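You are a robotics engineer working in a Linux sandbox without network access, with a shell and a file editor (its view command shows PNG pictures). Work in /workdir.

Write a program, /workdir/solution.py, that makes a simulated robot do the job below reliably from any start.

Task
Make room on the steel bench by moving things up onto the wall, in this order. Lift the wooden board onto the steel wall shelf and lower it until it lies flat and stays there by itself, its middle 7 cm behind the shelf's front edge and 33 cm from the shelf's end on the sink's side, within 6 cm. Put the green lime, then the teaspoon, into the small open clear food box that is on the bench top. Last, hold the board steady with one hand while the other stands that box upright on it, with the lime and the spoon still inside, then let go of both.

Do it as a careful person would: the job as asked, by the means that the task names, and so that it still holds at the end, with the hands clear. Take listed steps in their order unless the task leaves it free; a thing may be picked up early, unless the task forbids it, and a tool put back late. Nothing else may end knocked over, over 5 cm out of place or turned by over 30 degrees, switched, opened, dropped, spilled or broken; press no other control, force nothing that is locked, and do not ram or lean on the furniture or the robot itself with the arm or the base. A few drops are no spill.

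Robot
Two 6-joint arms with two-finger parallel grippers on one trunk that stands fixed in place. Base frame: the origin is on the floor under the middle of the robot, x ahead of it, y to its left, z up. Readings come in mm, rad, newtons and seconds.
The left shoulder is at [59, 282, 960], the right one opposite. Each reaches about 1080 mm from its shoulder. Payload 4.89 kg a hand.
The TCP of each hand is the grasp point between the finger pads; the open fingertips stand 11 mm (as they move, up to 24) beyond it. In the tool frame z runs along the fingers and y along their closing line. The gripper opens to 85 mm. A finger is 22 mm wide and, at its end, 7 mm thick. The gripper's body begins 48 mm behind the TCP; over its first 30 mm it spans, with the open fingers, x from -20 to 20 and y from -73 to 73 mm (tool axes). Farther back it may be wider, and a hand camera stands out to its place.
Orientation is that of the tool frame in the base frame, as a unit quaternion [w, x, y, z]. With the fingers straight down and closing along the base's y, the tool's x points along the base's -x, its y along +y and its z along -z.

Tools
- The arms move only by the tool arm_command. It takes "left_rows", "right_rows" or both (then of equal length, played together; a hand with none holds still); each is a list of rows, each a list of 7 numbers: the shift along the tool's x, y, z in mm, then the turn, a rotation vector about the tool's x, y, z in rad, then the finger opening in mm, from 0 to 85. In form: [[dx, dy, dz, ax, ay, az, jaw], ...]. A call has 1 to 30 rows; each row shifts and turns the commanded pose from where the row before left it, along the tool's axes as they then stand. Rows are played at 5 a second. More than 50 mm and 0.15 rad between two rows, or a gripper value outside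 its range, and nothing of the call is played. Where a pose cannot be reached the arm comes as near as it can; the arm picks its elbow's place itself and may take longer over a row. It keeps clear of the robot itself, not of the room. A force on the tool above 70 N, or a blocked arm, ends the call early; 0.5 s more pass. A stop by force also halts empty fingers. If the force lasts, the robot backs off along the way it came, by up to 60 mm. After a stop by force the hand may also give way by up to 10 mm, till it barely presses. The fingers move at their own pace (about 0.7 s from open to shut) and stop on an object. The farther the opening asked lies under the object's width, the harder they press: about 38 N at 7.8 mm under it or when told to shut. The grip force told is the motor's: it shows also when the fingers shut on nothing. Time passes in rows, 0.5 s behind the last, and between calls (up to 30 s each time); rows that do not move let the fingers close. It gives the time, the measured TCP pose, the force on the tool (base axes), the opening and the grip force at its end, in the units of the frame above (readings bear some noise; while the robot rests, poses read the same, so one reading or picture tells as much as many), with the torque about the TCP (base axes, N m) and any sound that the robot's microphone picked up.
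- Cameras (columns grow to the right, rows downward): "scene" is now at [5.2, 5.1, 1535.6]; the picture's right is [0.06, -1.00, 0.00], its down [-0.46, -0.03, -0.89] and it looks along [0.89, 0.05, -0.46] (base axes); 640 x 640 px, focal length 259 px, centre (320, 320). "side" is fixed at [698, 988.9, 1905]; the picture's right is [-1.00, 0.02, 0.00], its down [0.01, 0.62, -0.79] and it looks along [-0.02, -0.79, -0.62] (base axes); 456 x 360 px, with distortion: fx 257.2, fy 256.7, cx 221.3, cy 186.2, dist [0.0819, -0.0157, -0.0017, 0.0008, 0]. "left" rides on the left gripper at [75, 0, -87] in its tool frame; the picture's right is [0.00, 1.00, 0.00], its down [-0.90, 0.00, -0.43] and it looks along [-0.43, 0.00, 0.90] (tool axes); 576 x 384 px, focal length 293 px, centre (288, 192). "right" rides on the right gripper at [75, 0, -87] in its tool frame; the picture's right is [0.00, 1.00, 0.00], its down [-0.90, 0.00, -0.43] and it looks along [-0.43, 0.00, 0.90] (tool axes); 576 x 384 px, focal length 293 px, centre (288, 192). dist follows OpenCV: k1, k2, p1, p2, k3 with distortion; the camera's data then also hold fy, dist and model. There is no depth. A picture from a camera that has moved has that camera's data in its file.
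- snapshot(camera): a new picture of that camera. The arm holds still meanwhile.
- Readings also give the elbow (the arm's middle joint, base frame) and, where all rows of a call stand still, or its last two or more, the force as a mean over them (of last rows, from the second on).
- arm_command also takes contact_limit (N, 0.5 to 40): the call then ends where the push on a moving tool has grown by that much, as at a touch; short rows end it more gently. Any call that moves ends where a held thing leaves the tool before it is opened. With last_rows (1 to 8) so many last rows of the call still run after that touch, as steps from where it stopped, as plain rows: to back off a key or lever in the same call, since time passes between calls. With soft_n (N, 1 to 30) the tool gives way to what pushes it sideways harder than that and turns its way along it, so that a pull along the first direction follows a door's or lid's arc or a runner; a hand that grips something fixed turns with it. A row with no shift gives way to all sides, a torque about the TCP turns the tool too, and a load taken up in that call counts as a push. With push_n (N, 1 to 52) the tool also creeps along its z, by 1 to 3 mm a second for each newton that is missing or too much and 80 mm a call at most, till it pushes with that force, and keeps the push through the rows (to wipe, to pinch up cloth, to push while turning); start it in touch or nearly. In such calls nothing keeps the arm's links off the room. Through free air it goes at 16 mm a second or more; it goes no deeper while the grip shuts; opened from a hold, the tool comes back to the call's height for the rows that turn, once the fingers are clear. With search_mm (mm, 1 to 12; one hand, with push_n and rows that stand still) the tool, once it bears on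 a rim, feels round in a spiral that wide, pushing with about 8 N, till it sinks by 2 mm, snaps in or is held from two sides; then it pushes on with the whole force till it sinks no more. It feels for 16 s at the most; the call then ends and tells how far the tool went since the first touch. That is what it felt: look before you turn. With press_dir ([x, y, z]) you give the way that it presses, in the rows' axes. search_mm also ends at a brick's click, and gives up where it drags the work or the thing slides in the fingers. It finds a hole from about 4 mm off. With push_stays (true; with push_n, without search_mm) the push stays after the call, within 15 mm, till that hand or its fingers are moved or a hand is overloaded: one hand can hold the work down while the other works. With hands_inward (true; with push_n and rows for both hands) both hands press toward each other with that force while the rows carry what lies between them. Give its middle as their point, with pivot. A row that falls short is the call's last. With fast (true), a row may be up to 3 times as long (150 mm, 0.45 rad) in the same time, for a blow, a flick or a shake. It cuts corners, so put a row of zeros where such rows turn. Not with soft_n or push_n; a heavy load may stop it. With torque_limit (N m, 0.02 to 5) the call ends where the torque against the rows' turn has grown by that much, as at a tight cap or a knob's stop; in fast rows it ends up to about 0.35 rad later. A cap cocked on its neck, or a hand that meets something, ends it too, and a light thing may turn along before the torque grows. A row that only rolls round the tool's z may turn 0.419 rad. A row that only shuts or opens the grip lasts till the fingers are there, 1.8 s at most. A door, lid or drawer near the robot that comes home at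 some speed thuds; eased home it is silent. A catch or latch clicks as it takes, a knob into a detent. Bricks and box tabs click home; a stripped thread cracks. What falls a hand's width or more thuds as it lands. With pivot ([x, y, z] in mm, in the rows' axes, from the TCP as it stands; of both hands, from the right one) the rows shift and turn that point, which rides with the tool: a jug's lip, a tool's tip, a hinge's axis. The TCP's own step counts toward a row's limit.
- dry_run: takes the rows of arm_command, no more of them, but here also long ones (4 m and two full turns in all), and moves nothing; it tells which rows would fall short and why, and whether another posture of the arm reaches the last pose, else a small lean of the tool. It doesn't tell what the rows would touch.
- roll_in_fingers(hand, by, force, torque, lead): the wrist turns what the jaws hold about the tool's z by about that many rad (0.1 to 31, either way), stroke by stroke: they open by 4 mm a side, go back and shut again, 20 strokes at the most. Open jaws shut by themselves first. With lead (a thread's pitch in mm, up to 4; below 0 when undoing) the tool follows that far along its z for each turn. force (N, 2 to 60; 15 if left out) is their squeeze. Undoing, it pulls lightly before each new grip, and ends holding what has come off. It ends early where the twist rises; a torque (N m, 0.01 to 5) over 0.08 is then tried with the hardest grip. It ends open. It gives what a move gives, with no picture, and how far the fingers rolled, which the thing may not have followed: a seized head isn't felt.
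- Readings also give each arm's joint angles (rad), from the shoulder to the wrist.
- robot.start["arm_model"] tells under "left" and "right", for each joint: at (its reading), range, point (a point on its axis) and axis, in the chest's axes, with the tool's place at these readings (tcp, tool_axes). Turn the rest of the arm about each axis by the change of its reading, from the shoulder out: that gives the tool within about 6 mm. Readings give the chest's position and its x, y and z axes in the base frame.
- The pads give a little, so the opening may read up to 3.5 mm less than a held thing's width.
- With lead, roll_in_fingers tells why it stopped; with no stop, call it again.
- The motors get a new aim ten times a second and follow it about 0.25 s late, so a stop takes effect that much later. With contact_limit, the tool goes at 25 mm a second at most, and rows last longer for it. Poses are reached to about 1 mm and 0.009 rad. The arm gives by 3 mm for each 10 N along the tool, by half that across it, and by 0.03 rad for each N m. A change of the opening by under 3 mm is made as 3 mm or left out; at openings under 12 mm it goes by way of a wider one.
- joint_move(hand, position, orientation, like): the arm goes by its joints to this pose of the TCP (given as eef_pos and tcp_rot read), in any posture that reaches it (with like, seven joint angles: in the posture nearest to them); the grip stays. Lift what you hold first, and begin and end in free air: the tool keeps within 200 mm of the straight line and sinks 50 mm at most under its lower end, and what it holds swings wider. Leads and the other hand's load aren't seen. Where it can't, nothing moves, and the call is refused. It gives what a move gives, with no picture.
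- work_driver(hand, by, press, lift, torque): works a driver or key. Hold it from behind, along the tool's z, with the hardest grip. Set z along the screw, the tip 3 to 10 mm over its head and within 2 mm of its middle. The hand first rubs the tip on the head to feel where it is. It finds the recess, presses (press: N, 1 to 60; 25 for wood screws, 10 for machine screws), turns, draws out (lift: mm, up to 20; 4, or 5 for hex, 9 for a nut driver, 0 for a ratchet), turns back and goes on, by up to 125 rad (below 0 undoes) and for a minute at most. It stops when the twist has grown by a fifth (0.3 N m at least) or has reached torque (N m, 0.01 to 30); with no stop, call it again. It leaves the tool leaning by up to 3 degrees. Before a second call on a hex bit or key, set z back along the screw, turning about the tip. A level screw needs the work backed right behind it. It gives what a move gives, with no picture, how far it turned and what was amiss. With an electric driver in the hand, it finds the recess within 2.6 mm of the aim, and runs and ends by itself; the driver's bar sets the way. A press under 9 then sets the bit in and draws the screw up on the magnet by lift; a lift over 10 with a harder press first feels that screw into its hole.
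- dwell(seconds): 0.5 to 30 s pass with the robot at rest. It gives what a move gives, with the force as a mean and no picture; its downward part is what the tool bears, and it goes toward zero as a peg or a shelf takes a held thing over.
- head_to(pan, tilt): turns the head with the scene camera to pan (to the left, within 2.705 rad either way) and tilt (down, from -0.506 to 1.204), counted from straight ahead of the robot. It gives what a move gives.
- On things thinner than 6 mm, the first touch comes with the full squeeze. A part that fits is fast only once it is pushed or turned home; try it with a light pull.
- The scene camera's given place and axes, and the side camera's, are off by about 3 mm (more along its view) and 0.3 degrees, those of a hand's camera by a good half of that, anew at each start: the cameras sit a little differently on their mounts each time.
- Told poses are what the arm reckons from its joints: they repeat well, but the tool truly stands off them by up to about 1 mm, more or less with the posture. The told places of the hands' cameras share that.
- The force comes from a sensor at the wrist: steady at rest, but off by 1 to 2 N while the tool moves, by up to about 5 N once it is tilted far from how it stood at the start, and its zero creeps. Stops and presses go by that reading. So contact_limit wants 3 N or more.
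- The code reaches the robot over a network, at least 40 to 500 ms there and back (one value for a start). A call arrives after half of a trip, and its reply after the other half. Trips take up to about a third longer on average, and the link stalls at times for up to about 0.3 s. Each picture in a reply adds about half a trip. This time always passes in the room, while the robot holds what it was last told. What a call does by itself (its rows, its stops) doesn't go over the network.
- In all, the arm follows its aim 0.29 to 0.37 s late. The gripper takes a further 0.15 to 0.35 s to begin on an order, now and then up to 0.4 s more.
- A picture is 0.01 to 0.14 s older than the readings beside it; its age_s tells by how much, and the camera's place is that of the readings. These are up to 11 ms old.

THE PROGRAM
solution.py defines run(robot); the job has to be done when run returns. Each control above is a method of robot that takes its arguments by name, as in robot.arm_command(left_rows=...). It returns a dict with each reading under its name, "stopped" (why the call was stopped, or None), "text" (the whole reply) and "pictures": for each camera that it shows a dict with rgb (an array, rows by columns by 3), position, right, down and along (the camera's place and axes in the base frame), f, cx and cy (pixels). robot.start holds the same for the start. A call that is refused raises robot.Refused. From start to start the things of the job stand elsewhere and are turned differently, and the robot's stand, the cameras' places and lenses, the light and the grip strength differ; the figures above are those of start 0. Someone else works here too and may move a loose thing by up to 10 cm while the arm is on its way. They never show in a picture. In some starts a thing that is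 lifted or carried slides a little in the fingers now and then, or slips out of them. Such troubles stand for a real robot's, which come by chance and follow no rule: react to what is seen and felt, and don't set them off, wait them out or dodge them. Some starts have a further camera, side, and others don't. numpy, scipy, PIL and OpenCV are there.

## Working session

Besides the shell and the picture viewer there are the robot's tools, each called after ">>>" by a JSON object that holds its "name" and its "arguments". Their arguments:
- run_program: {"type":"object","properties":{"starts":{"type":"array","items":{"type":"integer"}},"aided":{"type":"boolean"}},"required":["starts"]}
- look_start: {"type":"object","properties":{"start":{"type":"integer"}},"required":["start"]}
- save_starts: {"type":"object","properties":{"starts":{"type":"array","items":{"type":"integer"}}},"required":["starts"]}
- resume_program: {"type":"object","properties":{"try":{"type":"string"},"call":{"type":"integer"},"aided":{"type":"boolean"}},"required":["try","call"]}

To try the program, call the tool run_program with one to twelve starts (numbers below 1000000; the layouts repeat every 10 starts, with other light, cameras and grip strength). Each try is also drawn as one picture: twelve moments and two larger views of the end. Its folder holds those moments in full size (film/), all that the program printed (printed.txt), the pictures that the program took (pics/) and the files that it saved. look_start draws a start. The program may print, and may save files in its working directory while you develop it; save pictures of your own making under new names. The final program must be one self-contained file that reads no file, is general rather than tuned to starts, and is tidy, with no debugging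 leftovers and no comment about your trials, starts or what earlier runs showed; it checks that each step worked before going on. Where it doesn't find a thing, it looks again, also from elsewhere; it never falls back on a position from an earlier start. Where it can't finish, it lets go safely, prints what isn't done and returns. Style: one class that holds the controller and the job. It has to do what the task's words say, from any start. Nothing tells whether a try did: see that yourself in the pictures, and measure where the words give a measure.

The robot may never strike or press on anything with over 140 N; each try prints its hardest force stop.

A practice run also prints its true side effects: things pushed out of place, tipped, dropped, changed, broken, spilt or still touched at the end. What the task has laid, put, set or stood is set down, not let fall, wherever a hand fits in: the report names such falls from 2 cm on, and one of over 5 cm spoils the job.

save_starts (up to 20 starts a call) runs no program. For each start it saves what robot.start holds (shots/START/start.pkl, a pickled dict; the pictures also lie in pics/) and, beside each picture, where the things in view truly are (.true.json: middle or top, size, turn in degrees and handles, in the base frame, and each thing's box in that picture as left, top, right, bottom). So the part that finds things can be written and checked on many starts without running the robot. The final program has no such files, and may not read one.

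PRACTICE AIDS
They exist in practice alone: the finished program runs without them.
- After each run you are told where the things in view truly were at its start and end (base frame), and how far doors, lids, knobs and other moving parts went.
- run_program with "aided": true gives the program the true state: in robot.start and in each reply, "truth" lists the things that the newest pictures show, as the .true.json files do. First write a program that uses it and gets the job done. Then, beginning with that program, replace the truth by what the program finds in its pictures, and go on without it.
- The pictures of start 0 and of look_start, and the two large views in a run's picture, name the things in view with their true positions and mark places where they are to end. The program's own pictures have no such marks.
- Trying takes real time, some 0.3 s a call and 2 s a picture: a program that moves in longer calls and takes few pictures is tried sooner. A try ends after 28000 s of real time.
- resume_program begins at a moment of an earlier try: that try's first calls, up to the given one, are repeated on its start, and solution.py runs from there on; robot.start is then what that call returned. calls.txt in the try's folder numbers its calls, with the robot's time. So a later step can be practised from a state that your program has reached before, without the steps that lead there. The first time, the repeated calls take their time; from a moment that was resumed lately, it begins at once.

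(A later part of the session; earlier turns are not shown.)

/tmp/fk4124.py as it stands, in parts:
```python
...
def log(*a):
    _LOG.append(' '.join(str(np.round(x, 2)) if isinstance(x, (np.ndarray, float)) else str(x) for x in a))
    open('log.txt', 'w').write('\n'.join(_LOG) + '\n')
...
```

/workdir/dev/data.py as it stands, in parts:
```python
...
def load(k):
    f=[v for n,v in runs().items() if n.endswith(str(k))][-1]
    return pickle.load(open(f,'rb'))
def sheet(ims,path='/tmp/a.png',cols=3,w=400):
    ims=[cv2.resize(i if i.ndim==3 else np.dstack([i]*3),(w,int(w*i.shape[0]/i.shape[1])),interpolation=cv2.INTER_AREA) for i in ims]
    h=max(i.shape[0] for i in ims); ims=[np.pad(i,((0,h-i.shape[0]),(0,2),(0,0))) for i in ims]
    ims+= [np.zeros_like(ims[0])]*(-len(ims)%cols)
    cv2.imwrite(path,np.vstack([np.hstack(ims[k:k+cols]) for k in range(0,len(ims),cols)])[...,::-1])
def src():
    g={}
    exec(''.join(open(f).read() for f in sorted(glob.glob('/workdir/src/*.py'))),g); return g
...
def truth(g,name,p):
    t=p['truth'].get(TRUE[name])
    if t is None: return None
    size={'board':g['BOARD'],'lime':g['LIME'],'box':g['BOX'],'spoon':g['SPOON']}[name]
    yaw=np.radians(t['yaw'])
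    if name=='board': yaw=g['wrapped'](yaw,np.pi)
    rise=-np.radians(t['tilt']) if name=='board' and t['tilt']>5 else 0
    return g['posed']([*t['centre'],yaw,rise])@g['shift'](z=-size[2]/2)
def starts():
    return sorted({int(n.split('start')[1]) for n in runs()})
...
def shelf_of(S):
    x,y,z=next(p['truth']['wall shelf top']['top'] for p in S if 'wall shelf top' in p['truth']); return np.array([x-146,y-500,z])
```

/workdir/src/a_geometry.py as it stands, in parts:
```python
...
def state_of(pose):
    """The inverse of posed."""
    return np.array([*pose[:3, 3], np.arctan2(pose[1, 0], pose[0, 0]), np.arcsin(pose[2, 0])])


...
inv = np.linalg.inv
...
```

```bash
cd /workdir && cat src/e_job.py dev/aided.py dev/build.py dev/data.py dev/fake.py dev/fakes dev/lg; cat /tmp/v5.py
```

```text
    # ------------------------------------------------------------ taking and leaving

    def close(self, hand, name):
        """Shut the fingers on a thing; on the lime only step by step, as a full squeeze would bruise it."""
        for opening in np.arange(53.0, WIDTHS[name][0], -3.5) if name == "lime" else [0.0]:
            self.set_jaw(hand, opening)
            if self.squeeze(hand) > GENTLE:
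                break
        self.held[hand] = name, inv(self.place[name]) @ self.aim[hand]
        self.check_hold(name)

    def check_hold(self, name):
        for hand in self.holders(name):
            if not WIDTHS[name][0] < self.width(hand) < WIDTHS[name][1] or self.squeeze(hand) < 2:
                raise RuntimeError(f"the {hand} hand doesn't hold the {name}")

    def release(self, hand):
        """Open the fingers and draw them clear of what they held."""
        name, _ = self.held.pop(hand)
        self.set_jaw(hand, LOOSE[name])
        self.withdraw(hand, name)

    def withdraw(self, hand, name):
        start = self.aim[hand]
        ways = np.array([start @ BEHIND] if name == "board" else
                        [ABOVE @ start, start @ BEHIND, shift(z=40) @ start @ BEHIND, shift(z=45) @ start])
        strain = self.strain({hand: joints_for(hand, ways, self.flipped(hand))}, self.jaw[hand], name)
        self.glide(hand, ways[np.argmin(strain + 10 * np.arange(len(ways)))], 20)

    def rest(self, *hands):
        for hand in hands:
            if hand not in self.held:
                self.travel(hand, REST)

    def visit(self, hand, poses, flipped, jaw, name=None):
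        """The strain of coming down to these tool poses."""
        return sum(self.strain({hand: joints_for(hand, step @ poses, flipped)}, jaw, name)
                   for step in (np.eye(4), shift(z=40)))

    def plan(self, name, grips, grip_costs, goals, goal_costs, hands=HANDS):
        """The cost, hand, wrist posture, grip and goal of the easiest way to move a thing."""
        best = (np.inf, None, None, None, None)
        for hand, flipped in itertools.product(hands, (False, True)):
            poses = self.place[name] @ grips
            taking = grip_costs + 25 * flipped + self.visit(hand, poses, flipped, SPREAD[name])
            taking += self.strain({hand: joints_for(hand, ABOVE @ poses, flipped)}, SPREAD[name])
            start, end = joints_for(hand, poses, flipped), joints_for(hand, goals[:, None] @ grips, flipped)
            turning = 4 * (end[..., 5] - start[:, 5]) ** 2
            least = taking + goal_costs[:, None] + np.where(usable(end), np.nan_to_num(turning), np.inf)
            for batch in np.array_split(np.argsort(least, None), 1 + least.size // 400):
                goal, grip = np.unravel_index(batch, least.shape)
                if not least[goal[0], grip[0]] < 0.8 * best[0]:
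                    break
                total = least[goal, grip] + self.visit(hand, goals[goal] @ grips[grip], flipped, LOOSE[name], name)
                k = total.argmin()
                if total[k] < best[0]:
                    best = total[k], hand, flipped, grips[grip[k]], goals[goal[k]]
        return best

    def take(self, name, planner):
        """Pick a thing up as the planner says, planning anew when it turns out to lie elsewhere."""
        for _ in range(4):
            cost, hand, flipped, grip, goal = planner()
            if not np.isfinite(cost):
                raise RuntimeError(f"no hand can take the {name} where it has to go")
            self.rest(OTHER[hand])
            self.set_jaw(hand, SPREAD[name])
            expected = self.place[name]
            self.reach(hand, ABOVE @ expected @ grip, flipped)
            self.glide(hand, CLOSE_ABOVE @ expected @ grip, 12, contact_limit=8)
            if self.see(name, [self.snap(hand)], expected) and mismatch(expected, self.place[name], 60) < 15:
                pose = self.place[name] @ grip
                self.glide(hand, CLOSE_ABOVE @ pose)
                if self.glide(hand, shift(z=6 * (name == "spoon")) @ pose, 10, contact_limit=6):
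                    break
            self.glide(hand, ABOVE @ expected @ grip)
            self.locate(name)
        else:
            raise RuntimeError(f"the fingers didn't get round the {name}")
        if name == "spoon":
            self.feel_bench(hand)
        self.close(hand, name)
        self.shove(name, shift(z=25) @ self.place[name], 8)
        self.check_hold(name)
        return hand, goal

    def feel_bench(self, hand):
        """Lower the open fingers until they are just over the bench."""
        free = self.force(hand)[2]
        self.glide(hand, shift(z=-14) @ self.aim[hand], 1.2, contact_limit=3)
        pressed = max(self.force(hand)[2] - free, 0)
        self.glide(hand, shift(z=1.5 + 0.1 * pressed) @ self.aim[hand])

    def set_down(self, name, goal, reserve=0.0):
        """Carry a held thing to its goal, and lower it by the reserve farther until it bears."""
        tilt = sorted((state_of(self.place[name])[4], state_of(goal)[4]))
        self.carry(name, shift(z=25 if reserve else BOX[2]) @ goal, tilt)
        self.check_hold(name)
        self.shove(name, shift(z=8) @ goal, 8, contact_limit=6) and \
            self.shove(name, shift(z=-reserve) @ goal, 2, contact_limit=3)
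        self.place[name] = goal

    # ------------------------------------------------------------ the board

    def board_goal(self):
        return self.shelf @ shift(*GOAL)

    def plan_pinch(self, hand, grips, costs, stops, partner=None):
        """The grip and wrist posture that suit all these poses of the board, beside the partner's joint angles."""
        poses = stops[:, None] @ grips
        poses = np.concatenate([poses, poses[[0, -1]] @ BEHIND])
        totals = []
        for flipped in (False, True):
            joints = {hand: joints_for(hand, poses, flipped)}
            if partner is not None:
                joints[OTHER[hand]] = np.broadcast_to(partner[[*range(len(stops)), 0, -1], None], joints[hand].shape)
            totals.append(costs + 25 * flipped + self.strain(joints, SPREAD["board"], "board").sum(0))
        flipped, best = np.unravel_index(np.argmin(totals), (2, len(grips)))
        if not np.isfinite(totals[flipped][best]):
            raise RuntimeError(f"the {hand} hand can't get at the board")
        return grips[best], bool(flipped)

    def pinch(self, hand, grip, flipped):
        self.set_jaw(hand, SPREAD["board"])
        expected = self.place["board"]
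        self.reach(hand, expected @ grip @ BEHIND, flipped)
        self.see_board(hand)
        if mismatch(expected, self.place["board"], 180) > 20:
            raise RuntimeError("the board isn't where it was")
        pose = self.place["board"] @ grip
        if not self.glide(hand, pose @ BEHIND):
            raise RuntimeError(f"the {hand} hand didn't get in front of the board")
        if not self.glide(hand, pose, 12, contact_limit=10):
            self.withdraw(hand, "board")
            raise RuntimeError("the fingers met something on their way to the board")
        self.close(hand, "board")

    def lift_board(self):
        """One hand tips the board up so that the other can get under its side; both lift it to the shelf."""
        def tipped(flat, part):
            return flat @ shift(BOARD[0] / 2) @ turn(1, TIP * part) @ shift(-BOARD[0] / 2)

        goal = self.board_goal()
        before = goal @ shift(-GOAL[0] - BOARD[0] / 2 - 25, 0, 30)
        resting = goal @ shift(-GOAL[0] - 55)
        stops = np.array([self.place["board"], tipped(self.place["board"], 1), before, resting, goal])
        front, front_flipped = self.plan_pinch("right", *front_grips(), stops)
        partner = joints_for("right", stops[1:4] @ front, front_flipped)
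        side, side_flipped = self.plan_pinch("left", *side_grips(25), stops[1:4], partner)

        self.pinch("right", front, front_flipped)
        flat = self.place["board"]
        if not self.move_held("board", lambda part: tipped(flat, part), 14):
            raise RuntimeError("the board could not be tipped up")
        self.check_hold("board")
        self.pinch("left", side, side_flipped)
        self.shove("board", shift(-15, 0, 35) @ self.place["board"], 10)
        self.check_hold("board")
        self.carry("board", before, (-TIP, 0.3))
        self.check_hold("board")
        self.shove("board", shift(z=25) @ resting, 20)
        self.shove("board", shift(z=-12) @ resting, 2, contact_limit=4)
        self.release("left")
        self.slide_board("right")

    def slide_board(self, hand):
        """With the board's far end on the shelf, bring it to its goal and lower the held front edge."""
        def raised(pose, height):
            return pose @ shift(BOARD[0] / 2) @ turn(1, height / BOARD[0]) @ shift(-BOARD[0] / 2)

        goal = self.board_goal()
        self.shove("board", raised(goal, 6), 15)
        self.shove("board", goal, 2, contact_limit=4)
        self.release(hand)

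    # ------------------------------------------------------------ the lime, the spoon and the box

    def places_in_box(self, name):
        """Poses in which to let go of the lime or the spoon, and their costs."""
        if name == "lime":
            along, yaw, lift = choices((-24, -12, 12, 24), np.pi / 2 * np.array([-1.15, -1, -0.85, 0.85, 1, 1.15]),
                                       (0, 8))
            poses = shift(along, 0, 3 + lift) @ turn(2, yaw)
            away = np.sign(self.place["box"][:2, 0] @ (self.place["box"][:2, 3] - ARM_BASE[:2]))
            return self.place["box"] @ poses, 2 * (24 - away * along) + 2 * lift
        end, yaw, slope, along, across, height = choices(
            (0, np.pi), (-0.2, 0, 0.2), (0.25, 0.4, 0.55, 0.7), (45, 60), (-10, 0, 10), (4, 10, 16))
        poses = self.place["box"] @ turn(2, end) @ shift(along, across, height) @ turn(2, yaw) @ turn(1, slope) \
            @ shift(-SPOON[0] / 2, 0, -5)
        gaps = np.stack(self.surroundings(carried(poses, thing_balls("spoon")), "spoon"), -1)
        costs = 2 * (poses[:, 2, 3] - self.place["box"][2, 3]) + 4 * np.clip(6 - gaps[:, len(self.blocks):], 0, 6).sum(-1)
        costs[gaps.min(-1) < -1] = np.inf
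        few = np.argsort(costs)[:80]
        return poses[few], costs[few]

    def plan_put(self, name):
        return self.plan(name, *(lime_grips() if name == "lime" else spoon_grips()), *self.places_in_box(name))

    def put_in_box(self, name):
        hand, goal = self.take(name, lambda: self.plan_put(name))
        self.set_down(name, goal)
        self.release(hand)
        if not self.see_inside(name, hand):
            raise RuntimeError(f"the {name} isn't in the box")

    def plan_stand(self):
        x, y, yaw = choices((-85, -60, -35), (-40, -15), np.arange(-np.pi, np.pi, np.pi / 8))
        goals = self.place["board"] @ shift(x, y, BOARD[2]) @ turn(2, yaw)
        costs = 0.4 * np.abs(x + 35) + 0.2 * np.abs(y) + 10 * np.abs(np.sin(yaw))
        return self.plan("box", *box_grips(), goals, costs, ["right"])

    def handy(self, box, things):
        """Whether these things can be put in, and the box then be lifted to the board, from this place."""
        kept, self.place["box"] = self.place["box"], box
        easy = abs(box[1, 3]) < 130 and self.plan_stand()[0] < EASY and all(self.plan_put(name)[0] < 2 * EASY for name in things)
        self.place["box"] = kept
        return easy

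    def fetch_box(self, things):
        """Stand the box on a free part of the bench between the arms."""
        x, y, yaw = choices(np.arange(130, 340, 40), np.arange(-120, 121, 40), np.arange(-np.pi / 2, 1.5, np.pi / 6))
        spots = self.on_bench(x, y - self.shelf[1, 3]) @ turn(2, yaw)
        gaps = np.stack(self.surroundings(carried(spots, thing_balls("box")), "box")[len(self.blocks):], -1)
        costs = 2 * np.clip(90 - gaps.min(-1), 0, None) + np.hypot(spots[:, 0, 3] - 520, spots[:, 1, 3]) / 2 \
            + 30 * np.abs(yaw - 0.5)
        spot = next((spots[k] for k in np.argsort(costs)[:12] if self.handy(spots[k], things)), spots[costs.argmin()])
        goals = np.array([spot, spot @ turn(2, np.pi)])
        hand, goal = self.take("box", lambda: self.plan("box", *box_grips(), goals, np.zeros(2)))
        self.set_down("box", goal, 12)
        self.release(hand)

    def stand_box(self):
        cost, _, flipped, grip, goal = self.plan_stand()
        if not np.isfinite(cost):
            raise RuntimeError("the box can't be lifted to the board from where it stands")
        partner = joints_for("right", np.array([self.place["box"], goal]) @ grip, flipped)
        self.rest("right")
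        self.pinch("left", *self.plan_pinch("left", *side_grips(-130), np.array([self.place["board"]] * 2), partner))
        _, goal = self.take("box", self.plan_stand)
        self.set_down("box", goal, 12)
        self.release("right")
        self.release("left")

    # ------------------------------------------------------------ the job

    def run(self):
        self.survey()
        self.rest(*HANDS)
        self.lift_board()
        self.rest(*HANDS)
        self.see_board()
        if not self.handy(self.place["box"], ("lime", "spoon")):
            self.fetch_box(("lime", "spoon"))
        self.put_in_box("lime")
        self.put_in_box("spoon")
        self.stand_box()
        self.snap("right")
        self.rest(*HANDS)
        self.see_board()


def run(robot):
    Job(robot).run()


# ======== dev only
import time as _time, traceback as _tb
_LOG = []
def log(*a):
    _LOG.append(' '.join(str(np.round(x, 2)) if isinstance(x, (np.ndarray, float)) else str(x) for x in a))
    open('log.txt', 'w').write('\n'.join(_LOG) + '\n')
np.set_printoptions(suppress=True, linewidth=200)
TRUE = {'board': 'wooden board', 'lime': 'lime', 'box': 'food box', 'spoon': 'teaspoon'}
SIZE = {'board': BOARD, 'lime': LIME, 'box': BOX, 'spoon': SPOON}

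def true_clutter(sx, sy):
    g = np.indices(MAP_CELLS).reshape(3, -1).T * CELL + MAP_CORNER + [sx - 300, sy - 600, 900]
    def cyl(x, y, r, z0, z1): return (np.hypot(g[:, 0] - sx - x, g[:, 1] - sy - y) < r) & (g[:, 2] > z0) & (g[:, 2] < z1)
    m = cyl(48, 450, 88, 900, 1050) | cyl(48, 450, 74, 1050, 1282) | cyl(48, 345, 15, 1110, 1240) | cyl(48, 370, 15, 1110, 1240) | cyl(72, 70, 65, 900, 985) | cyl(75, 125, 25, 985, 1069) | cyl(178, -100, 22, 900, 1080) | cyl(150, -330, 70, 900, 920)
    return ndimage.distance_transform_edt(~m.reshape(MAP_CELLS)) * CELL - CELL / 2

class Traced(Job):
    def state(self, hand):
        r = self.reading
        return f"{hand} p{np.round(r[hand+'_eef_pos'])} q{self.joints(hand).round(2)} F{r[hand+'_wrist_force']} M{r[hand+'_moment']} w{r[hand+'_gripper_width']} g{r[hand+'_grasp_force']}"
    def play(self, ways, **o):
        ok = super().play(ways, **o)
        snd = [l for l in self.reading.get('text', '').split('\n') if 'sound' in l.lower() or 'hear' in l.lower()]
        log(f"   t{self.reading['clock']} n{max(map(len, ways.values()))} {'' if ok else 'SHORT'} {self.reading['stopped'] or ''} {snd or ''}", ' | '.join(self.state(h) for h in ways))
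        return ok
    def plan(self, name, *a, **k):
        t = _time.process_time(); b = super().plan(name, *a, **k)
        log(' plan', name, float(b[0]), b[1], b[2], *(() if b[3] is None else ('grip', b[3][:3, 3], 'z', b[3][:3, 2], 'x', b[3][:3, 0], 'goal', state_of(b[4]))), 'cpu', _time.process_time() - t)
        return b
    def plan_pinch(self, hand, *a, **k):
        g, f = super().plan_pinch(hand, *a, **k); log(' pinch', hand, f, g[:3, 3], 'z', g[:3, 2], 'x', g[:3, 0]); return g, f
    def swing(self, hand, a, b):
        ok = super().swing(hand, a, b)
        if not ok: log(' SWING MISSED', a, b, self.joints(hand), self.reading.get('text', '')[:400])
        return ok
def _traced(n):
    f = getattr(Job, n)
    def g(self, *a, **k):
        log(n, *[x if isinstance(x, str) else state_of(x) for x in a if isinstance(x, str) or getattr(x, 'shape', 0) == (4, 4)])
        return f(self, *a, **k)
    setattr(Traced, n, g)
for _n in 'lift_board slide_board put_in_box fetch_box stand_box release close carry set_down take pinch feel_bench'.split():
    if hasattr(Job, _n): _traced(_n)

class Recorded(Traced):
    """keeps every picture with its context, for work on the vision"""
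    shots = []
    def snap(self, camera):
        r = self.robot.snapshot(camera=camera); keep = self.robot.snapshot; self.robot.snapshot = lambda camera: r
        try: p = super().snap(camera)
        finally: self.robot.snapshot = keep
        import inspect
        p.update(truth={t['name']: t for t in r.get('truth', [])}, camera=camera, by=[f.function for f in inspect.stack()[1:9] if f.function not in ('g', '<lambda>')], place=dict(self.place), held={h: v[0] for h, v in self.held.items()}, clock=self.reading['clock'], inside=list(self.contents),
                 arms={h: (self.joints(h), self.width(h)) for h in HANDS})
        self.shots.append(p)
        return p
    def run(self):
        try: super().run()
        finally:
            import pickle; pickle.dump(self.shots, open('shots.pkl', 'wb'))

class Aided(Recorded):
    def true_pose(self, name, pictures):
        t = next((p['truth'][TRUE[name]] for p in pictures[::-1] if TRUE[name] in p['truth']), None)
        if t is None: log(' not seen', name); return None
        yaw = np.radians(t['yaw'])
        if name != 'spoon':
            ref = state_of(self.place[name])[3] if name in self.place else 0
            yaw = ref + wrapped(yaw - ref, np.pi)
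        log(' truth', name, t['centre'], t['yaw'], t['tilt'], t['foot_top_z'])
        rise = -np.radians(t['tilt']) if name == 'board' and t['tilt'] > 5 else 0
        return posed([*t['centre'], yaw, rise]) @ shift(z=-SIZE[name][2] / 2)
    def find_shelf(self, picture):
        x, y, z = picture['truth']['wall shelf top']['top']; return shift(x - 146, y - 500, z)
    def find_bench(self, pictures, shelf, board): return np.array([-300, -100, -510.])
    def find_board(self, pictures, near=None): return self.true_pose('board', pictures)
    def find(self, name, pictures, near=None): return self.true_pose(name, pictures)
    def find_inside(self, name, pictures):
        p = self.true_pose(name, pictures)
        return p if p is not None and outside_rim((inv(self.place['box']) @ p)[:3, 3]) < 0 else None
    def map_clutter(self, pictures): return true_clutter(self.shelf[0, 3], self.shelf[1, 3] + 500)

def run(robot):
    try: DEV(robot).run()
    except Exception:
        log(_tb.format_exc()); print(_tb.format_exc()[-150:])
import sys,glob
mode=sys.argv[1]
s=''.join(open(f).read() for f in sorted(glob.glob('/workdir/src/*.py')))
if mode!='final': s+=open('/workdir/dev/aided.py').read()+f'\nDEV = {mode}\n'
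open(sys.argv[2] if len(sys.argv)>2 else '/workdir/solution.py','w').write(s)
import pickle,glob,numpy as np,cv2,os
def runs():
    d={}
    for f in sorted(glob.glob('/workdir/runs/*/shots.pkl')):
        if int(f.split('/')[3][:3])>=13: d[f.split('/')[3]]=f
    return d
def load(k):
    f=[v for n,v in runs().items() if n.endswith(str(k))][-1]
    return pickle.load(open(f,'rb'))
def sheet(ims,path='/tmp/a.png',cols=3,w=400):
    ims=[cv2.resize(i if i.ndim==3 else np.dstack([i]*3),(w,int(w*i.shape[0]/i.shape[1])),interpolation=cv2.INTER_AREA) for i in ims]
    h=max(i.shape[0] for i in ims); ims=[np.pad(i,((0,h-i.shape[0]),(0,2),(0,0))) for i in ims]
    ims+= [np.zeros_like(ims[0])]*(-len(ims)%cols)
    cv2.imwrite(path,np.vstack([np.hstack(ims[k:k+cols]) for k in range(0,len(ims),cols)])[...,::-1])
def src():
    g={}
    exec(''.join(open(f).read() for f in sorted(glob.glob('/workdir/src/*.py'))),g); return g
TRUE = {'board': 'wooden board', 'lime': 'lime', 'box': 'food box', 'spoon': 'teaspoon'}
def truth(g,name,p):
    t=p['truth'].get(TRUE[name])
    if t is None: return None
    size={'board':g['BOARD'],'lime':g['LIME'],'box':g['BOX'],'spoon':g['SPOON']}[name]
    yaw=np.radians(t['yaw'])
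    if name=='board': yaw=g['wrapped'](yaw,np.pi)
    rise=-np.radians(t['tilt']) if name=='board' and t['tilt']>5 else 0
    return g['posed']([*t['centre'],yaw,rise])@g['shift'](z=-size[2]/2)
def starts():
    return sorted({int(n.split('start')[1]) for n in runs()})
def prep(g,p):
    balls=np.vstack([g['arm_balls'](h,q,np.clip(w,0,85)) for h,(q,w) in p['arms'].items()])
    return g['analysed'](p,balls)
def shelf_of(S):
    x,y,z=next(p['truth']['wall shelf top']['top'] for p in S if 'wall shelf top' in p['truth']); return np.array([x-146,y-500,z])
"""Kinematic stand-in for the robot, to try the planners offline."""
import sys,pickle,os,subprocess,time
os.chdir('/workdir'); subprocess.run([sys.executable,'dev/build.py','Aided',f'/tmp/fk{os.getpid()}.py'])
exec(open(f'/tmp/fk{os.getpid()}.py').read())
class Fake:
    class Refused(Exception): pass
    def __init__(s,n,jitter=None):
        d=pickle.load(open(f'/workdir/shots/{n}/start.pkl','rb')); s.r={k:v for k,v in d.items() if k!='pictures'}
        s.truth=list(pickle.load(open(f'/workdir/runs/006_start{100+n%10}/data.pkl','rb'))['truth'].values())
        s.r['truth']=s.truth; s.start=dict(s.r); s.q={h:np.delete(d[h+'_joint angles'],2) for h in HANDS}; s.T={h:tool_pose(h,s.q[h]) for h in HANDS}; s.job=None
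    def arm_command(s,contact_limit=None,**rows):
        for k,R in rows.items():
            h=k.split('_')[0]; assert len(R)<=30
            for r in R:
                assert np.linalg.norm(r[:3])<=50 and np.linalg.norm(r[3:6])<=0.15,r
                st=shift(*r[:3]); st[:3,:3]=Rotation.from_rotvec(r[3:6]).as_matrix(); s.T[h]=s.T[h]@st
                globals()["STRAIGHT"]=0; c=[joints_for(h,s.T[h],f) for f in (False,True)]; globals()["STRAIGHT"]=0.22; q=min(c,key=lambda q:np.nan_to_num(np.abs(q-s.q[h]).max(),nan=9))
                if not np.abs(q-s.q[h]).max()<0.45: log('JUMP',h,q,s.q[h])
                s.q[h]=q
            s.r[h+'_eef_pos']=s.T[h][:3,3].round(1).tolist(); s.r[h+'_tcp_rot']=np.roll(Rotation.from_matrix(s.T[h][:3,:3]).as_quat(),1).round(4).tolist()
            s.r[h+'_joint angles']=np.insert(s.q[h],2,0).tolist(); s.r[h+'_gripper_width']=r[6]
        s.r['clock']=round(s.r['clock']+0.2*len(R)+0.7,1)
        return dict(s.r)
    def joint_move(s,hand,position,orientation,like):
        s.q[hand]=np.delete(like,2); s.T[hand]=tool_pose(hand,s.q[hand]); s.r[hand+'_eef_pos']=position; s.r[hand+'_tcp_rot']=orientation; s.r[hand+'_joint angles']=like
        return dict(s.r)
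    def head_to(s,pan,tilt): return dict(s.r)
class Off(Aided):
    def check_hold(s,n): pass
    def run(s): Job.run(s)
    def snap(s,c): log('view',c,s.pose(c)[:3,3] if c!='scene' else '', s.pose(c)[:3,2] if c!='scene' else ''); return {'truth':{t['name']:t for t in s.robot.truth}}
    def true_pose(s,n,p): return s.place[n] if n in s.place else super().true_pose(n,p)
    def survey(s):
        super().survey()
        if SEED:
            rng=np.random.default_rng(SEED)
            for n in ('lime','spoon','box'):
                for _ in range(50):
                    p=shift(*rng.uniform(-70,70,2))@s.place[n]@turn(2,rng.uniform(-3,3))
                    g=np.array(s.surroundings(carried(p,thing_balls(n)),n)[len(s.blocks):])
                    loc=(inv(s.shelf)@p)[:2,3]
                    if g.min()>25 and loc[0]>-230 and -50<loc[1]<1030: s.place[n]=p; break
if __name__=='__main__':
    os.makedirs(f'/tmp/fake/{os.getpid()}',exist_ok=True); os.chdir(f'/tmp/fake/{os.getpid()}')
    SEED=int(os.environ.get('SEED',0))
    for n in map(int,sys.argv[1:]):
        _LOG.clear(); t=time.time(); r=Fake(n); j=Off(r)
        try: j.run(); res='ok'
        except RuntimeError as e: res='FAIL '+str(e)
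        os.replace('log.txt',f'../log{n}.txt')
        print(n,res,'clock',r.r['clock'],'cpu',round(time.time()-t,1),'fetch' if 'fetch_box' in _LOG else '', 'views',sum(l.startswith('view') for l in _LOG),'jumps',sum('JUMP' in l for l in _LOG),'missed',sum('MISSED' in l for l in _LOG),flush=True)
#!/bin/bash
cd /workdir; export OMP_NUM_THREADS=1
python dev/fake.py 0 1 2 3 4 > /tmp/o1.txt 2>&1 & python dev/fake.py 5 6 7 8 9 > /tmp/o2.txt 2>&1; wait; cat /tmp/o1.txt /tmp/o2.txt
#!/bin/bash
# compact view of a run's log
sed 's/right/R/g; s/left/L/g; s/\. / /g; s/  */ /g; s/: the force on the tool changed.*as the tool got/ CONTACT/; s/ q\[[^]]*\]//g' "$@" | cut -c1-260
import sys,time; sys.path.insert(0,'/workdir/dev')
from data import *
g=src(); globals().update({k:v for k,v in g.items() if not k.startswith('__')})
o=[]
def col(h): return cv2.applyColorMap(np.clip(h*.6,0,255).astype('u1'),cv2.COLORMAP_TURBO)[::-1,::-1,::-1]
for k in map(int,sys.argv[1:]):
    S=[prep(g,p) for p in load(k) if 'survey' in p['by']]; sh=shelf_of(S); t=time.time()
    B=shift(sh[0],sh[1]+500,900); places={n:next(truth(g,n,p) for p in S if TRUE[n] in p['truth']) for n in TRUE}
    f,seen,bare,busy=map_clutter(S,B,places); print(time.time()-t)
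    z=5+10*np.arange(f.shape[2]); h=(f*z).max(-1)
    im=cv2.resize(col(h),None,fx=4,fy=4,interpolation=0).copy()
    for x,y,r in ((48,450,85),(72,70,62),(178,-100,22),(48,350,10)): cv2.circle(im,(int((700-y)*.4+2),int((270-x)*.4+2)),int(r*.4),(255,255,255))
    front=cv2.resize((f[:52].any(0).T[::-1,::-1]*200+(seen[25:40].min(0)<3).T[::-1,::-1]*50).astype('u1'),None,fx=4,fy=4,interpolation=0)
    o+=[np.vstack([im,np.dstack([front]*3)])]
sheet(o,cols=3,w=520)
```

```bash
cd /workdir && export OMP_NUM_THREADS=1 && python /tmp/v5.py 110 111 112 113 116 118 2>&1 | tail -8; cat /tmp/v4.py; cat /tmp/v2.py; ls runs | tail -30
```

```text
2.232891082763672
2.3095428943634033
1.9877347946166992
1.949728012084961
1.9039723873138428
1.9563391208648682
import sys,time; sys.path.insert(0,'/workdir/dev')
from data import *
g=src(); globals().update({k:v for k,v in g.items() if not k.startswith('__')})
np.set_printoptions(suppress=True,precision=2,linewidth=200)
def err(P,T,per=np.pi): d=state_of(P)-state_of(T); d[3]=np.degrees(wrapped(d[3],per)); return d[:4].round(1)
def best(name,pics,starts,doubt): return max([fit_outline(name,pics,s,doubt) for s in starts],key=lambda r:r[1],default=(np.eye(4),0))
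for k in starts():
    S=[prep(g,p) for p in load(k) if 'survey' in p['by']]; t=time.time(); o=[]; sh=shelf_of(S)
    B=shift(sh[0],sh[1]+500,900)
    P,s=best('board',S[:1],blob_poses('board',S[:1],900),150)
    b,s=best_match('bench',S[:1],shift(*P[:3,3]+(150,0,0)),(200,450),np.linspace(-.2,.2,51),4); o+=['bench',err(b,B),round(s,2)]
    f,s=find_shelf(S[0],b); o+=['shelf',err(f,shift(*sh)),np.array(s)]
    b[2,3]=900; b[1,3]=f[1,3]+500
    b,s=best_match('bench',S[1:],b,(30,110),np.linspace(-.024,.024,13),2.5); o+=['bench2',err(b,B),round(s,2)]
    f,s=find_shelf(S[0],b); o+=['shelf',err(f,shift(*sh))]
    print(k,*o,round(time.time()-t,1))
import sys,time; sys.path.insert(0,'/workdir/dev')
from data import *
g=src(); globals().update({k:v for k,v in g.items() if not k.startswith('__')})
np.set_printoptions(suppress=True,precision=1,linewidth=200)
def err(P,T,per=np.pi): d=state_of(P)-state_of(T); d[3]=np.degrees(wrapped(d[3],per)); return d[[0,1,3]]
for k in starts():
    S=[prep(g,p) for p in load(k)]; sv=[p for p in S if 'survey' in p['by']]; t=time.time(); o=[]; sh=shelf_of(S)
    B=shift(sh[0],sh[1]+500,900)
    for name,z,per in (('spoon',7,2*np.pi),):
        T=next(truth(g,name,p) for p in sv if TRUE[name] in p['truth'])
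        yaws=np.arange(0,per,np.radians(5))
        P,s=best_match(name,sv,B@shift(z=z),(200,570),yaws,2.5)
        F,f=best_match(name,sv,B@shift(z=z),(200,570),yaws,2.5,lambda p:np.linalg.norm(p[...,:2]-T[:2,3],axis=-1)>100)
        o+=[name,err(P,T,per),round(s,2),'false',round(f,2),(F[:2,3]-B[:2,3]).round()]
    T=next(truth(g,'box',p) for p in sv if 'food box' in p['truth']); fr=shift(*T[:2,3],961); yaws=np.arange(0,np.pi,np.radians(5))
    P,s=best_match('box',S[:1],fr,(120,120),yaws,2.5); F,f=best_match('box',S[:1],fr,(120,120),yaws,2.5,lambda p:np.linalg.norm(p[...,:2]-T[:2,3],axis=-1)>40)
    o+=['HEAD',err(P,T).round(),round(s,2),round(f,2)]
    for p in S:
        name='spoon' if p['by'][:2]==['take','put_in_box'] and p['inside'] else 'box' if p['by'][0] in('take','see_inside') and p['by'][:2]!=['take','put_in_box'] else None
        if name and TRUE[name] in p['truth']:
            T=truth(g,name,p); z,per=(7,2*np.pi) if name=='spoon' else (61,np.pi); fr=shift(*T[:2,3],900+z); yaws=np.arange(0,per,np.radians(5))
            P,s=best_match(name,[p],fr,(120,120),yaws,2.5)
            F,f=best_match(name,[p],fr,(120,120),yaws,2.5,lambda p:np.linalg.norm(p[...,:2]-T[:2,3],axis=-1)>40)
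            o+=['|',name[0],err(P,T,per).round(),round(s,2),round(f,2)]
    print(k,*o,round(time.time()-t,1))
006_start105
006_start106
006_start107
006_start108
006_start109
007_start101
007_start103
008_start106
009_start106
010_start106
011_start106
012_start106
013_start110
013_start111
013_start112
013_start113
013_start114
013_start115
013_start116
013_start117
013_start118
013_start119
014_start112
015_start112
016_start111
016_start112
016_start114
016_start115
016_start117
016_start118
```

View /tmp/a.png

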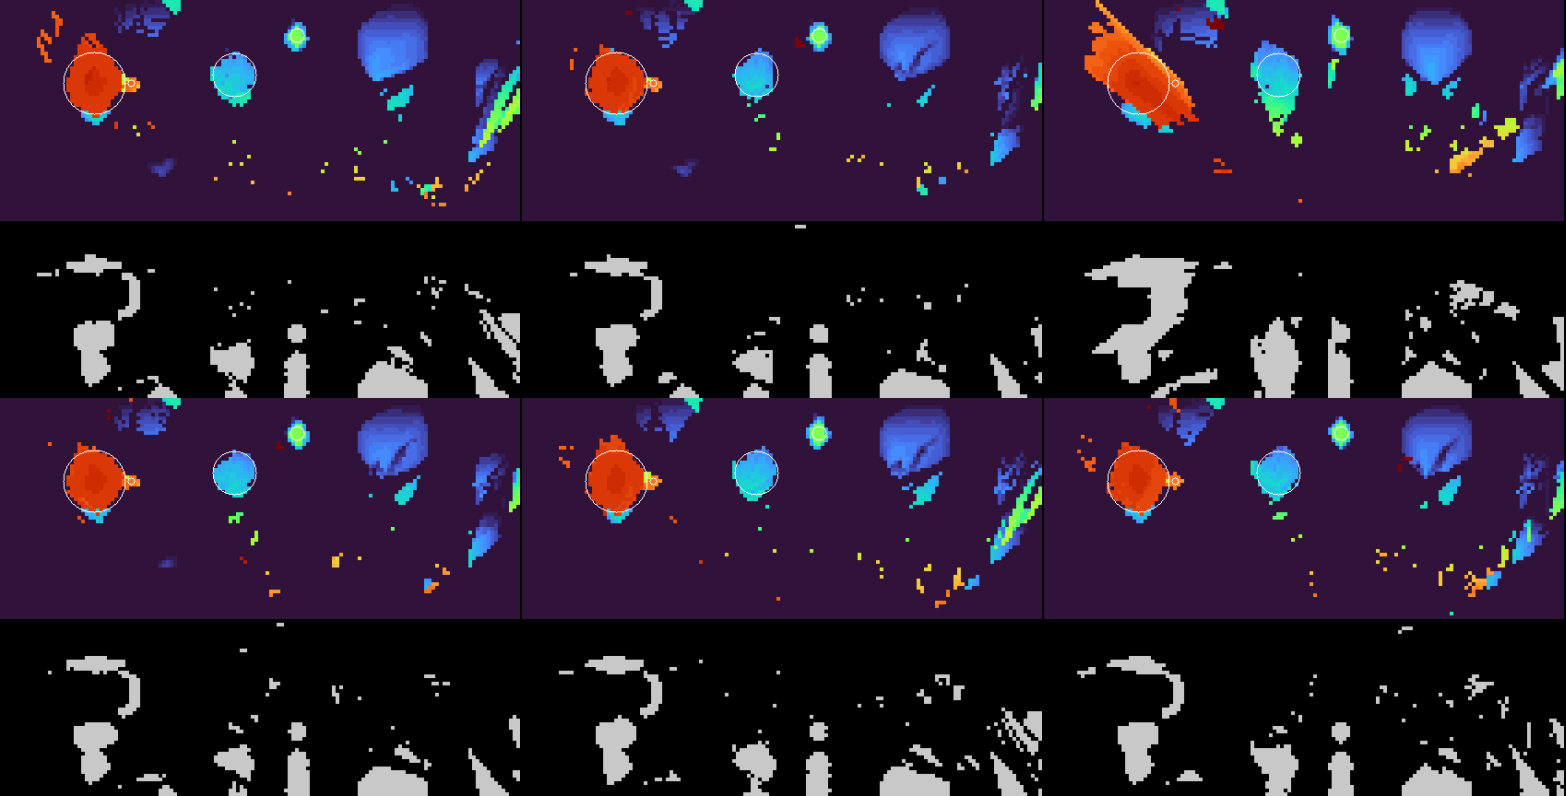

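```bash
cd /workdir && cat > /tmp/s1.py <<'E'
import sys; sys.path.insert(0,'/workdir/dev')
from data import *
np.set_printoptions(suppress=True,precision=2,linewidth=200)
for k in (112,110):
    S=[p for p in load(k) if 'survey' in p['by']]; sh=shelf_of(S)
    for p in S: print(k,p['camera'],(p['position']-(sh[0],sh[1]+500,900)).round(),p['along'],p['clock'])
S=[p for p in load(110) if 'survey' in p['by']]
sheet([p['rgb'][:430] for p in S[1:]],cols=4,w=380)
E
python /tmp/s1.py
```

```text
112 scene [-545.  -70.  634.] [ 0.88  0.   -0.48] 10.8
112 right [-317. -501.  362.] [ 0.52  0.   -0.86] 14.0
112 right [-317. -250.  362.] [ 0.51  0.   -0.86] 17.4
112 left [-317.   -1.  362.] [ 0.52  0.   -0.85] 28.1
112 left [-316.  250.  362.] [ 0.52 -0.   -0.85] 31.5
112 left [-316.  500.  362.] [ 0.51 -0.   -0.86] 34.4
112 left [-286.  119.  361.] [ 0.79  0.54 -0.27] 44.5
112 left [-340.  -70.  360.] [ 0.92  0.29 -0.27] 47.6
112 left [-326.  108.  360.] [ 0.89 -0.37 -0.27] 51.1
112 right [-239. -675.  368.] [ 0.63  0.71 -0.33] 64.0
112 right [-298. -288.  360.] [ 0.82 -0.5  -0.27] 73.4
110 scene [-845.  -20.  634.] [ 0.88  0.   -0.48] 9.3
110 right [-316. -499.  361.] [ 0.52  0.   -0.86] 13.5
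110 right [-316. -249.  362.] [ 0.52  0.   -0.86] 16.6
110 left [-317.   -1.  363.] [ 0.52  0.   -0.86] 29.6
110 left [-317.  249.  362.] [ 0.52  0.   -0.86] 32.8
110 left [-317.  499.  362.] [ 0.52  0.   -0.86] 35.9
110 left [-309.  646.  361.] [ 0.84 -0.46 -0.27] 39.7
110 left [-359.  399.  362.] [ 0.96  0.   -0.28] 43.0
110 left [-288.  119.  360.] [ 0.79  0.54 -0.27] 46.8
110 right [-341.  -70.  360.] [ 0.92  0.28 -0.27] 61.4
110 left [-327.  109.  360.] [ 0.89 -0.38 -0.27] 76.6
110 right [-340. -519.  359.] [ 0.92  0.28 -0.28] 88.2
110 right [-340. -379.  360.] [ 0.92 -0.28 -0.28] 91.3
```

View /tmp/a.png

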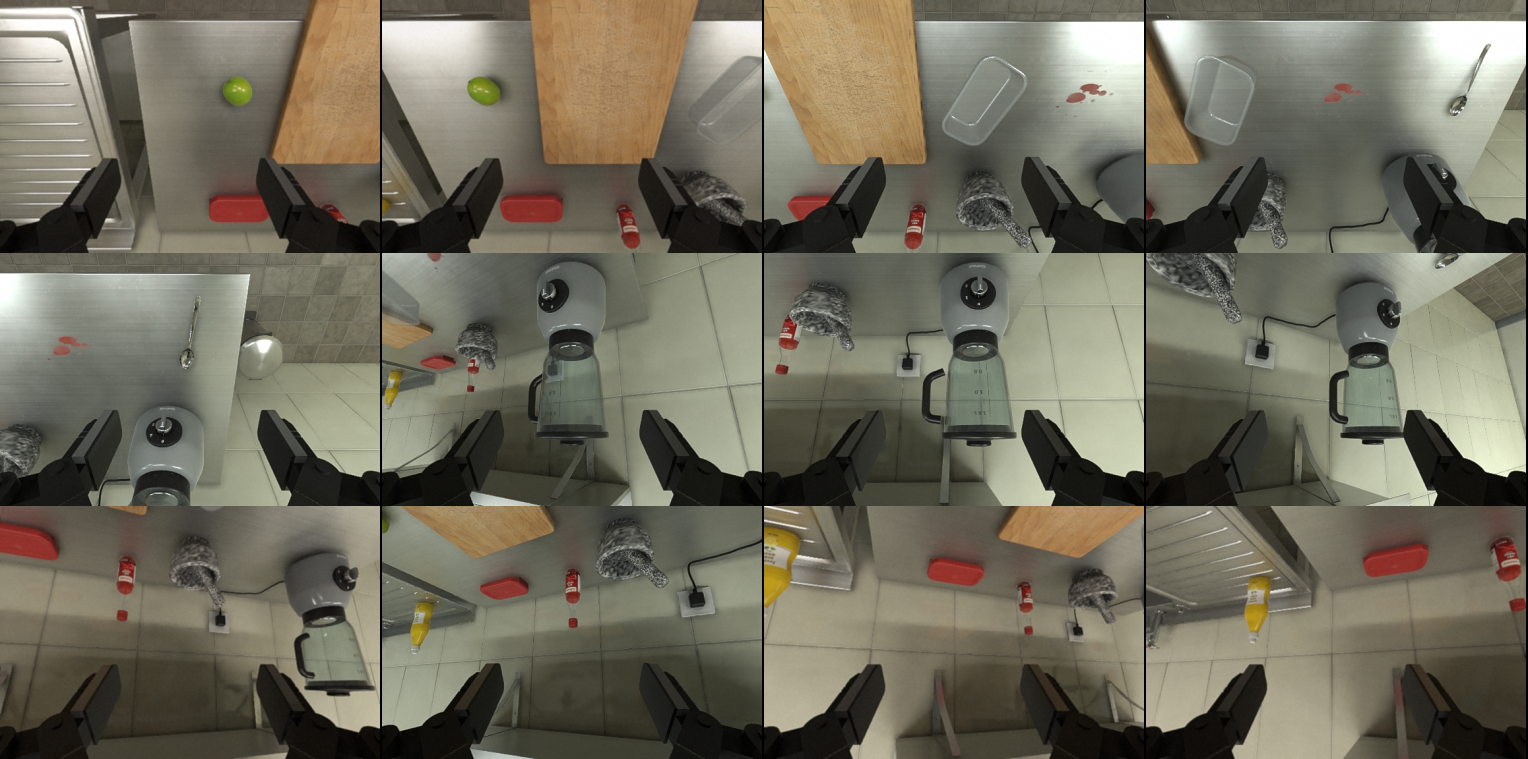

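```bash
cd /workdir && cat > /tmp/s2.py <<'E'
import sys; sys.path.insert(0,'/workdir/dev')
from data import *
g=src(); globals().update({k:v for k,v in g.items() if not k.startswith('__')})
np.set_printoptions(suppress=True,precision=1,linewidth=200)
o=[]
for k in starts():
    S=load(k)
    P=[p for p in S if 'see_inside' in p['by'] and p['inside']]
    E=[p for p in S if p['by'][0]=='run' and p['camera']=='right']
    for p in P[:1]+E[:1]:
        o.append(p['rgb'])
        B=truth(g,'box',p); t=p['truth'].get('teaspoon'); l=p['truth'].get('lime')
        if B is not None and t and l: print(k,p['camera'],'spoon',(inv(B)@np.r_[t['centre'],1])[:3],t['tilt'],round(t['yaw']-np.degrees(state_of(B)[3])),'lime',(inv(B)@np.r_[l['centre'],1])[:3],'cam',(inv(B)@np.r_[p['position'],1])[:3])
sheet(o,cols=4,w=390)
E
python /tmp/s2.py
```

```text
110 left spoon [-5.   0.6 39.5] 33 180 lime [23.3 -0.4 27.5] cam [-134.2   -0.5  187.1]
110 right spoon [-4.   2.1 38.5] 33 -179 lime [24.  -0.4 27.5] cam [-204.2  -41.2   71.2]
111 left spoon [-2.1 -0.7 39.5] 32 -181 lime [24.  -0.4 27.5] cam [ -4.4   1.3 266.8]
111 right spoon [-4.6 -2.  38.5] 32 -182 lime [24.2 -0.6 27.5] cam [ 29.   64.5 218.3]
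112 left spoon [-4.   1.1 38.5] 35 -179 lime [23.7 -1.  27.5] cam [-133.3    0.4  186.5]
112 right spoon [-6.1  5.9 37.5] 33 -175 lime [24.  -0.6 27.5] cam [-184.6  -53.2  139.6]
113 left spoon [ 2.7  0.7 41.5] 35 -11 lime [-22.5  -0.9  27.5] cam [113.9 -24.4 222.9]
113 right spoon [ 3.9 -1.4 39.5] 33 350 lime [-22.1   0.3  27.5] cam [193.6  47.9 117. ]
114 right spoon [ 3.  -2.9 39.5] 32 2 lime [-21.5   0.8  27.5] cam [136.6  -1.  185.4]
114 right spoon [ 7.  -4.  38.5] 32 4 lime [-20.    1.   27.5] cam [184.2  55.2 139.6]
115 left spoon [-4.8  1.6 39.5] 31 -169 lime [24.3  2.1 27.5] cam [ 12.    5.  264.6]
115 right spoon [-6.  -4.  37.5] 29 -174 lime [26.   1.  27.5] cam [-152.2  -41.9  143.2]
116 left spoon [-3.1  0.6 39.5] 32 -169 lime [25.7  2.5 27.5] cam [-133.9  -23.9  186.2]
116 right spoon [-4.2 -2.8 38.5] 30 -171 lime [26.1  1.6 27.5] cam [-201.8  -46.8   94.5]
117 left spoon [-2.7 -0.7 41.5] 33 1 lime [-22.5  -0.9  27.5] cam [135.    0.2 171.2]
117 right spoon [  5.  -16.   32.5] 30 16 lime [-24.    0.   27.5] cam [151.9  40.4 144.9]
118 left spoon [ 6.2 -1.3 38.5] 29 0 lime [-25.2  -1.6  27.5] cam [  4.6  -1.7 266.5]
118 right spoon [ 6.  -0.3 38.5] 29 0 lime [-26.1  -0.6  27.5] cam [195.2  44.7 117.4]
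119 left spoon [ 0.4 -1.4 39.5] 33 -180 lime [24.7  0.8 27.5] cam [ -6.   -0.1 265.6]
119 right spoon [ -4.9 -15.5  30.5] 26 166 lime [25.5  2.9 27.5] cam [-204.   -43.8   95.4]
```

View /tmp/a.png

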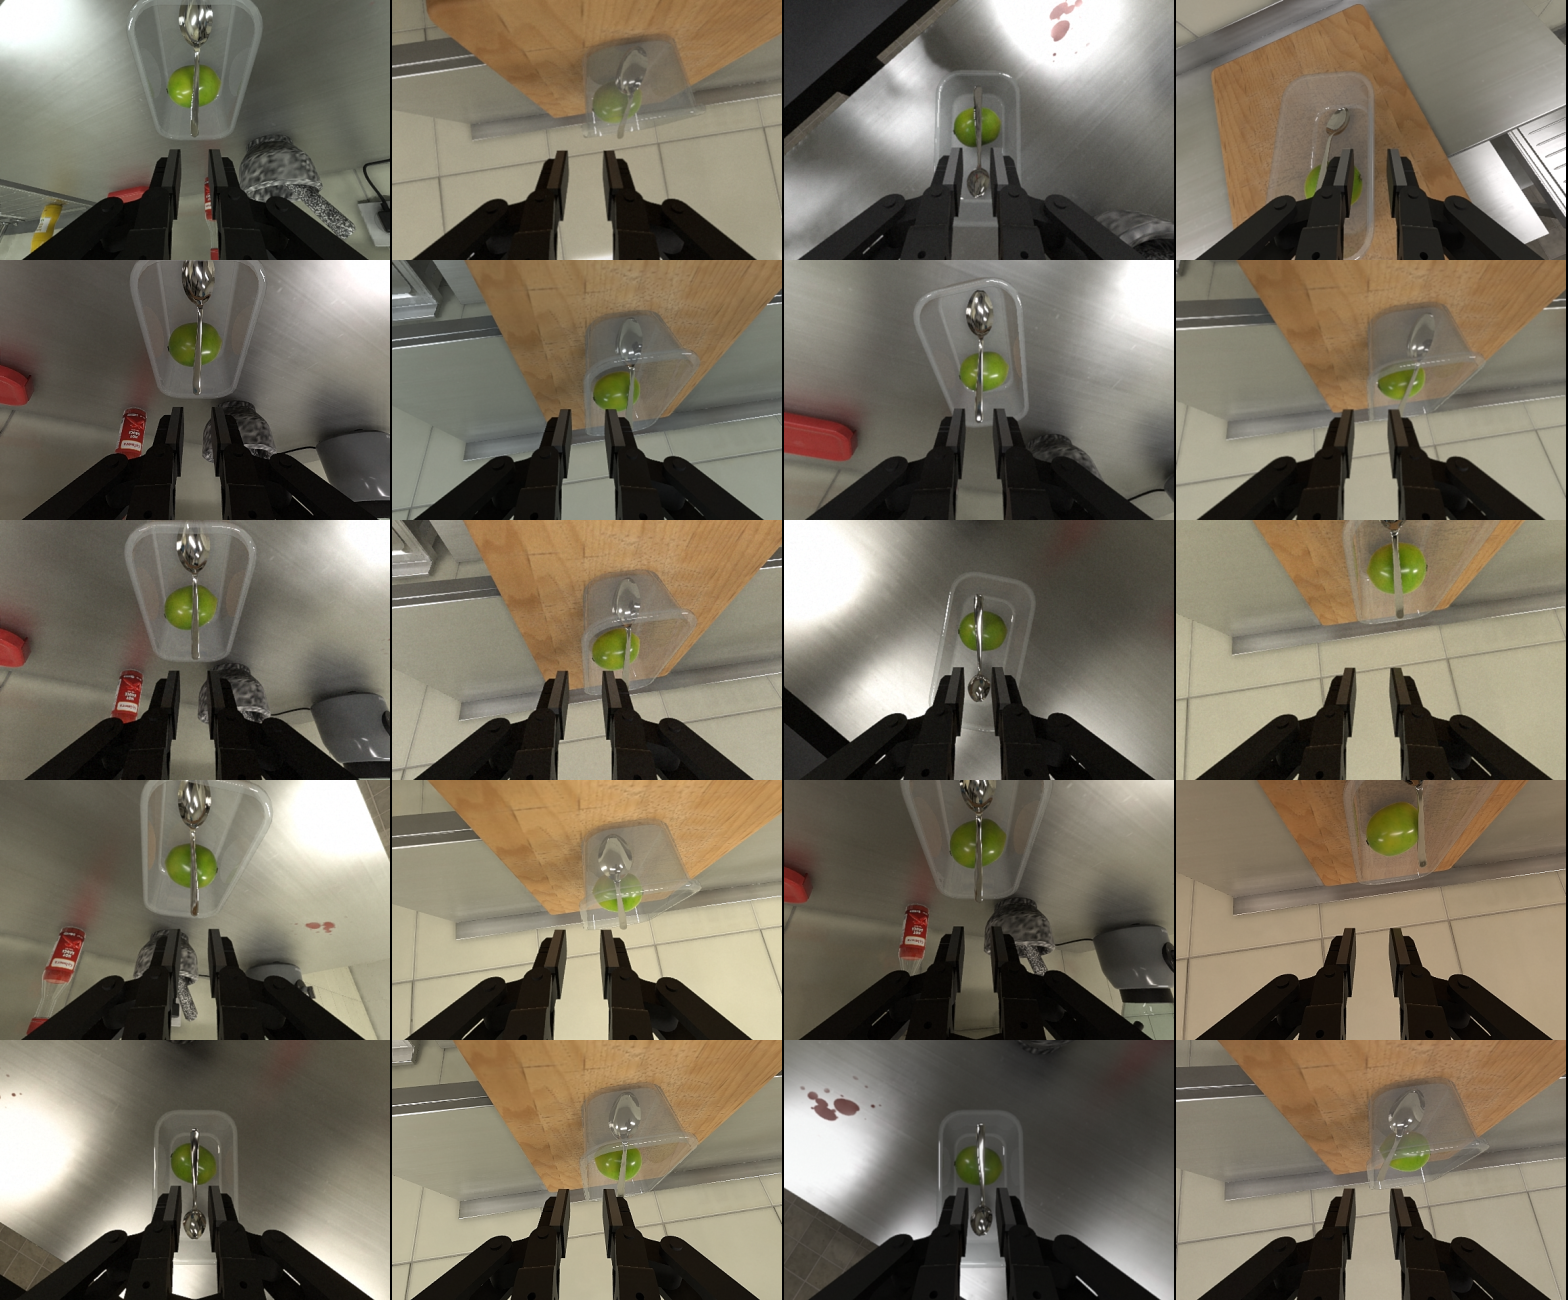

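```bash
cd /workdir && cat > /tmp/m.py <<'E'
import glob,re,numpy as np
for f in sorted(glob.glob('/workdir/runs/*/log.txt')):
    last={}; out=[]; taken=set()
    for l in open(f):
        m=re.match(r' truth (\w+) \[([^\]]*)\] (\S+)',l)
        if l.startswith('close'): last.pop(l.split()[2],None); taken.add(l.split()[2])
        if l.startswith('release'): 
            for t in taken: last.pop(t,None)
            taken=set()
        if m:
            p=np.array([float(x) for x in m[2].split(',')]); n=m[1]
            if n in last and n not in taken and np.linalg.norm(p-last[n][0])>12: out.append((n,(p-last[n][0]).round().tolist(),float(m[3])-last[n][1]))
            last[n]=p,float(m[3])
    if out: print(f.split('/')[3],out)
print(len(glob.glob('/workdir/runs/*/log.txt')))
E
python /tmp/m.py; ls runs/013_start113; cat runs/013_start113/printed.txt | head; grep -l -i "slip\|left the" runs/*/log.txt runs/*/*.txt | head
```

```text
41
calls.txt
film
film.png
log.txt
pics
printed.txt
shots.pkl
solution.py
runs/003_start10/log.txt
runs/003_start19/log.txt
runs/003_start30/log.txt
runs/003_start9/log.txt
runs/016_start111/log.txt
runs/016_start118/log.txt
runs/003_start10/log.txt
runs/003_start19/log.txt
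runs/003_start30/log.txt
runs/003_start9/log.txt
```

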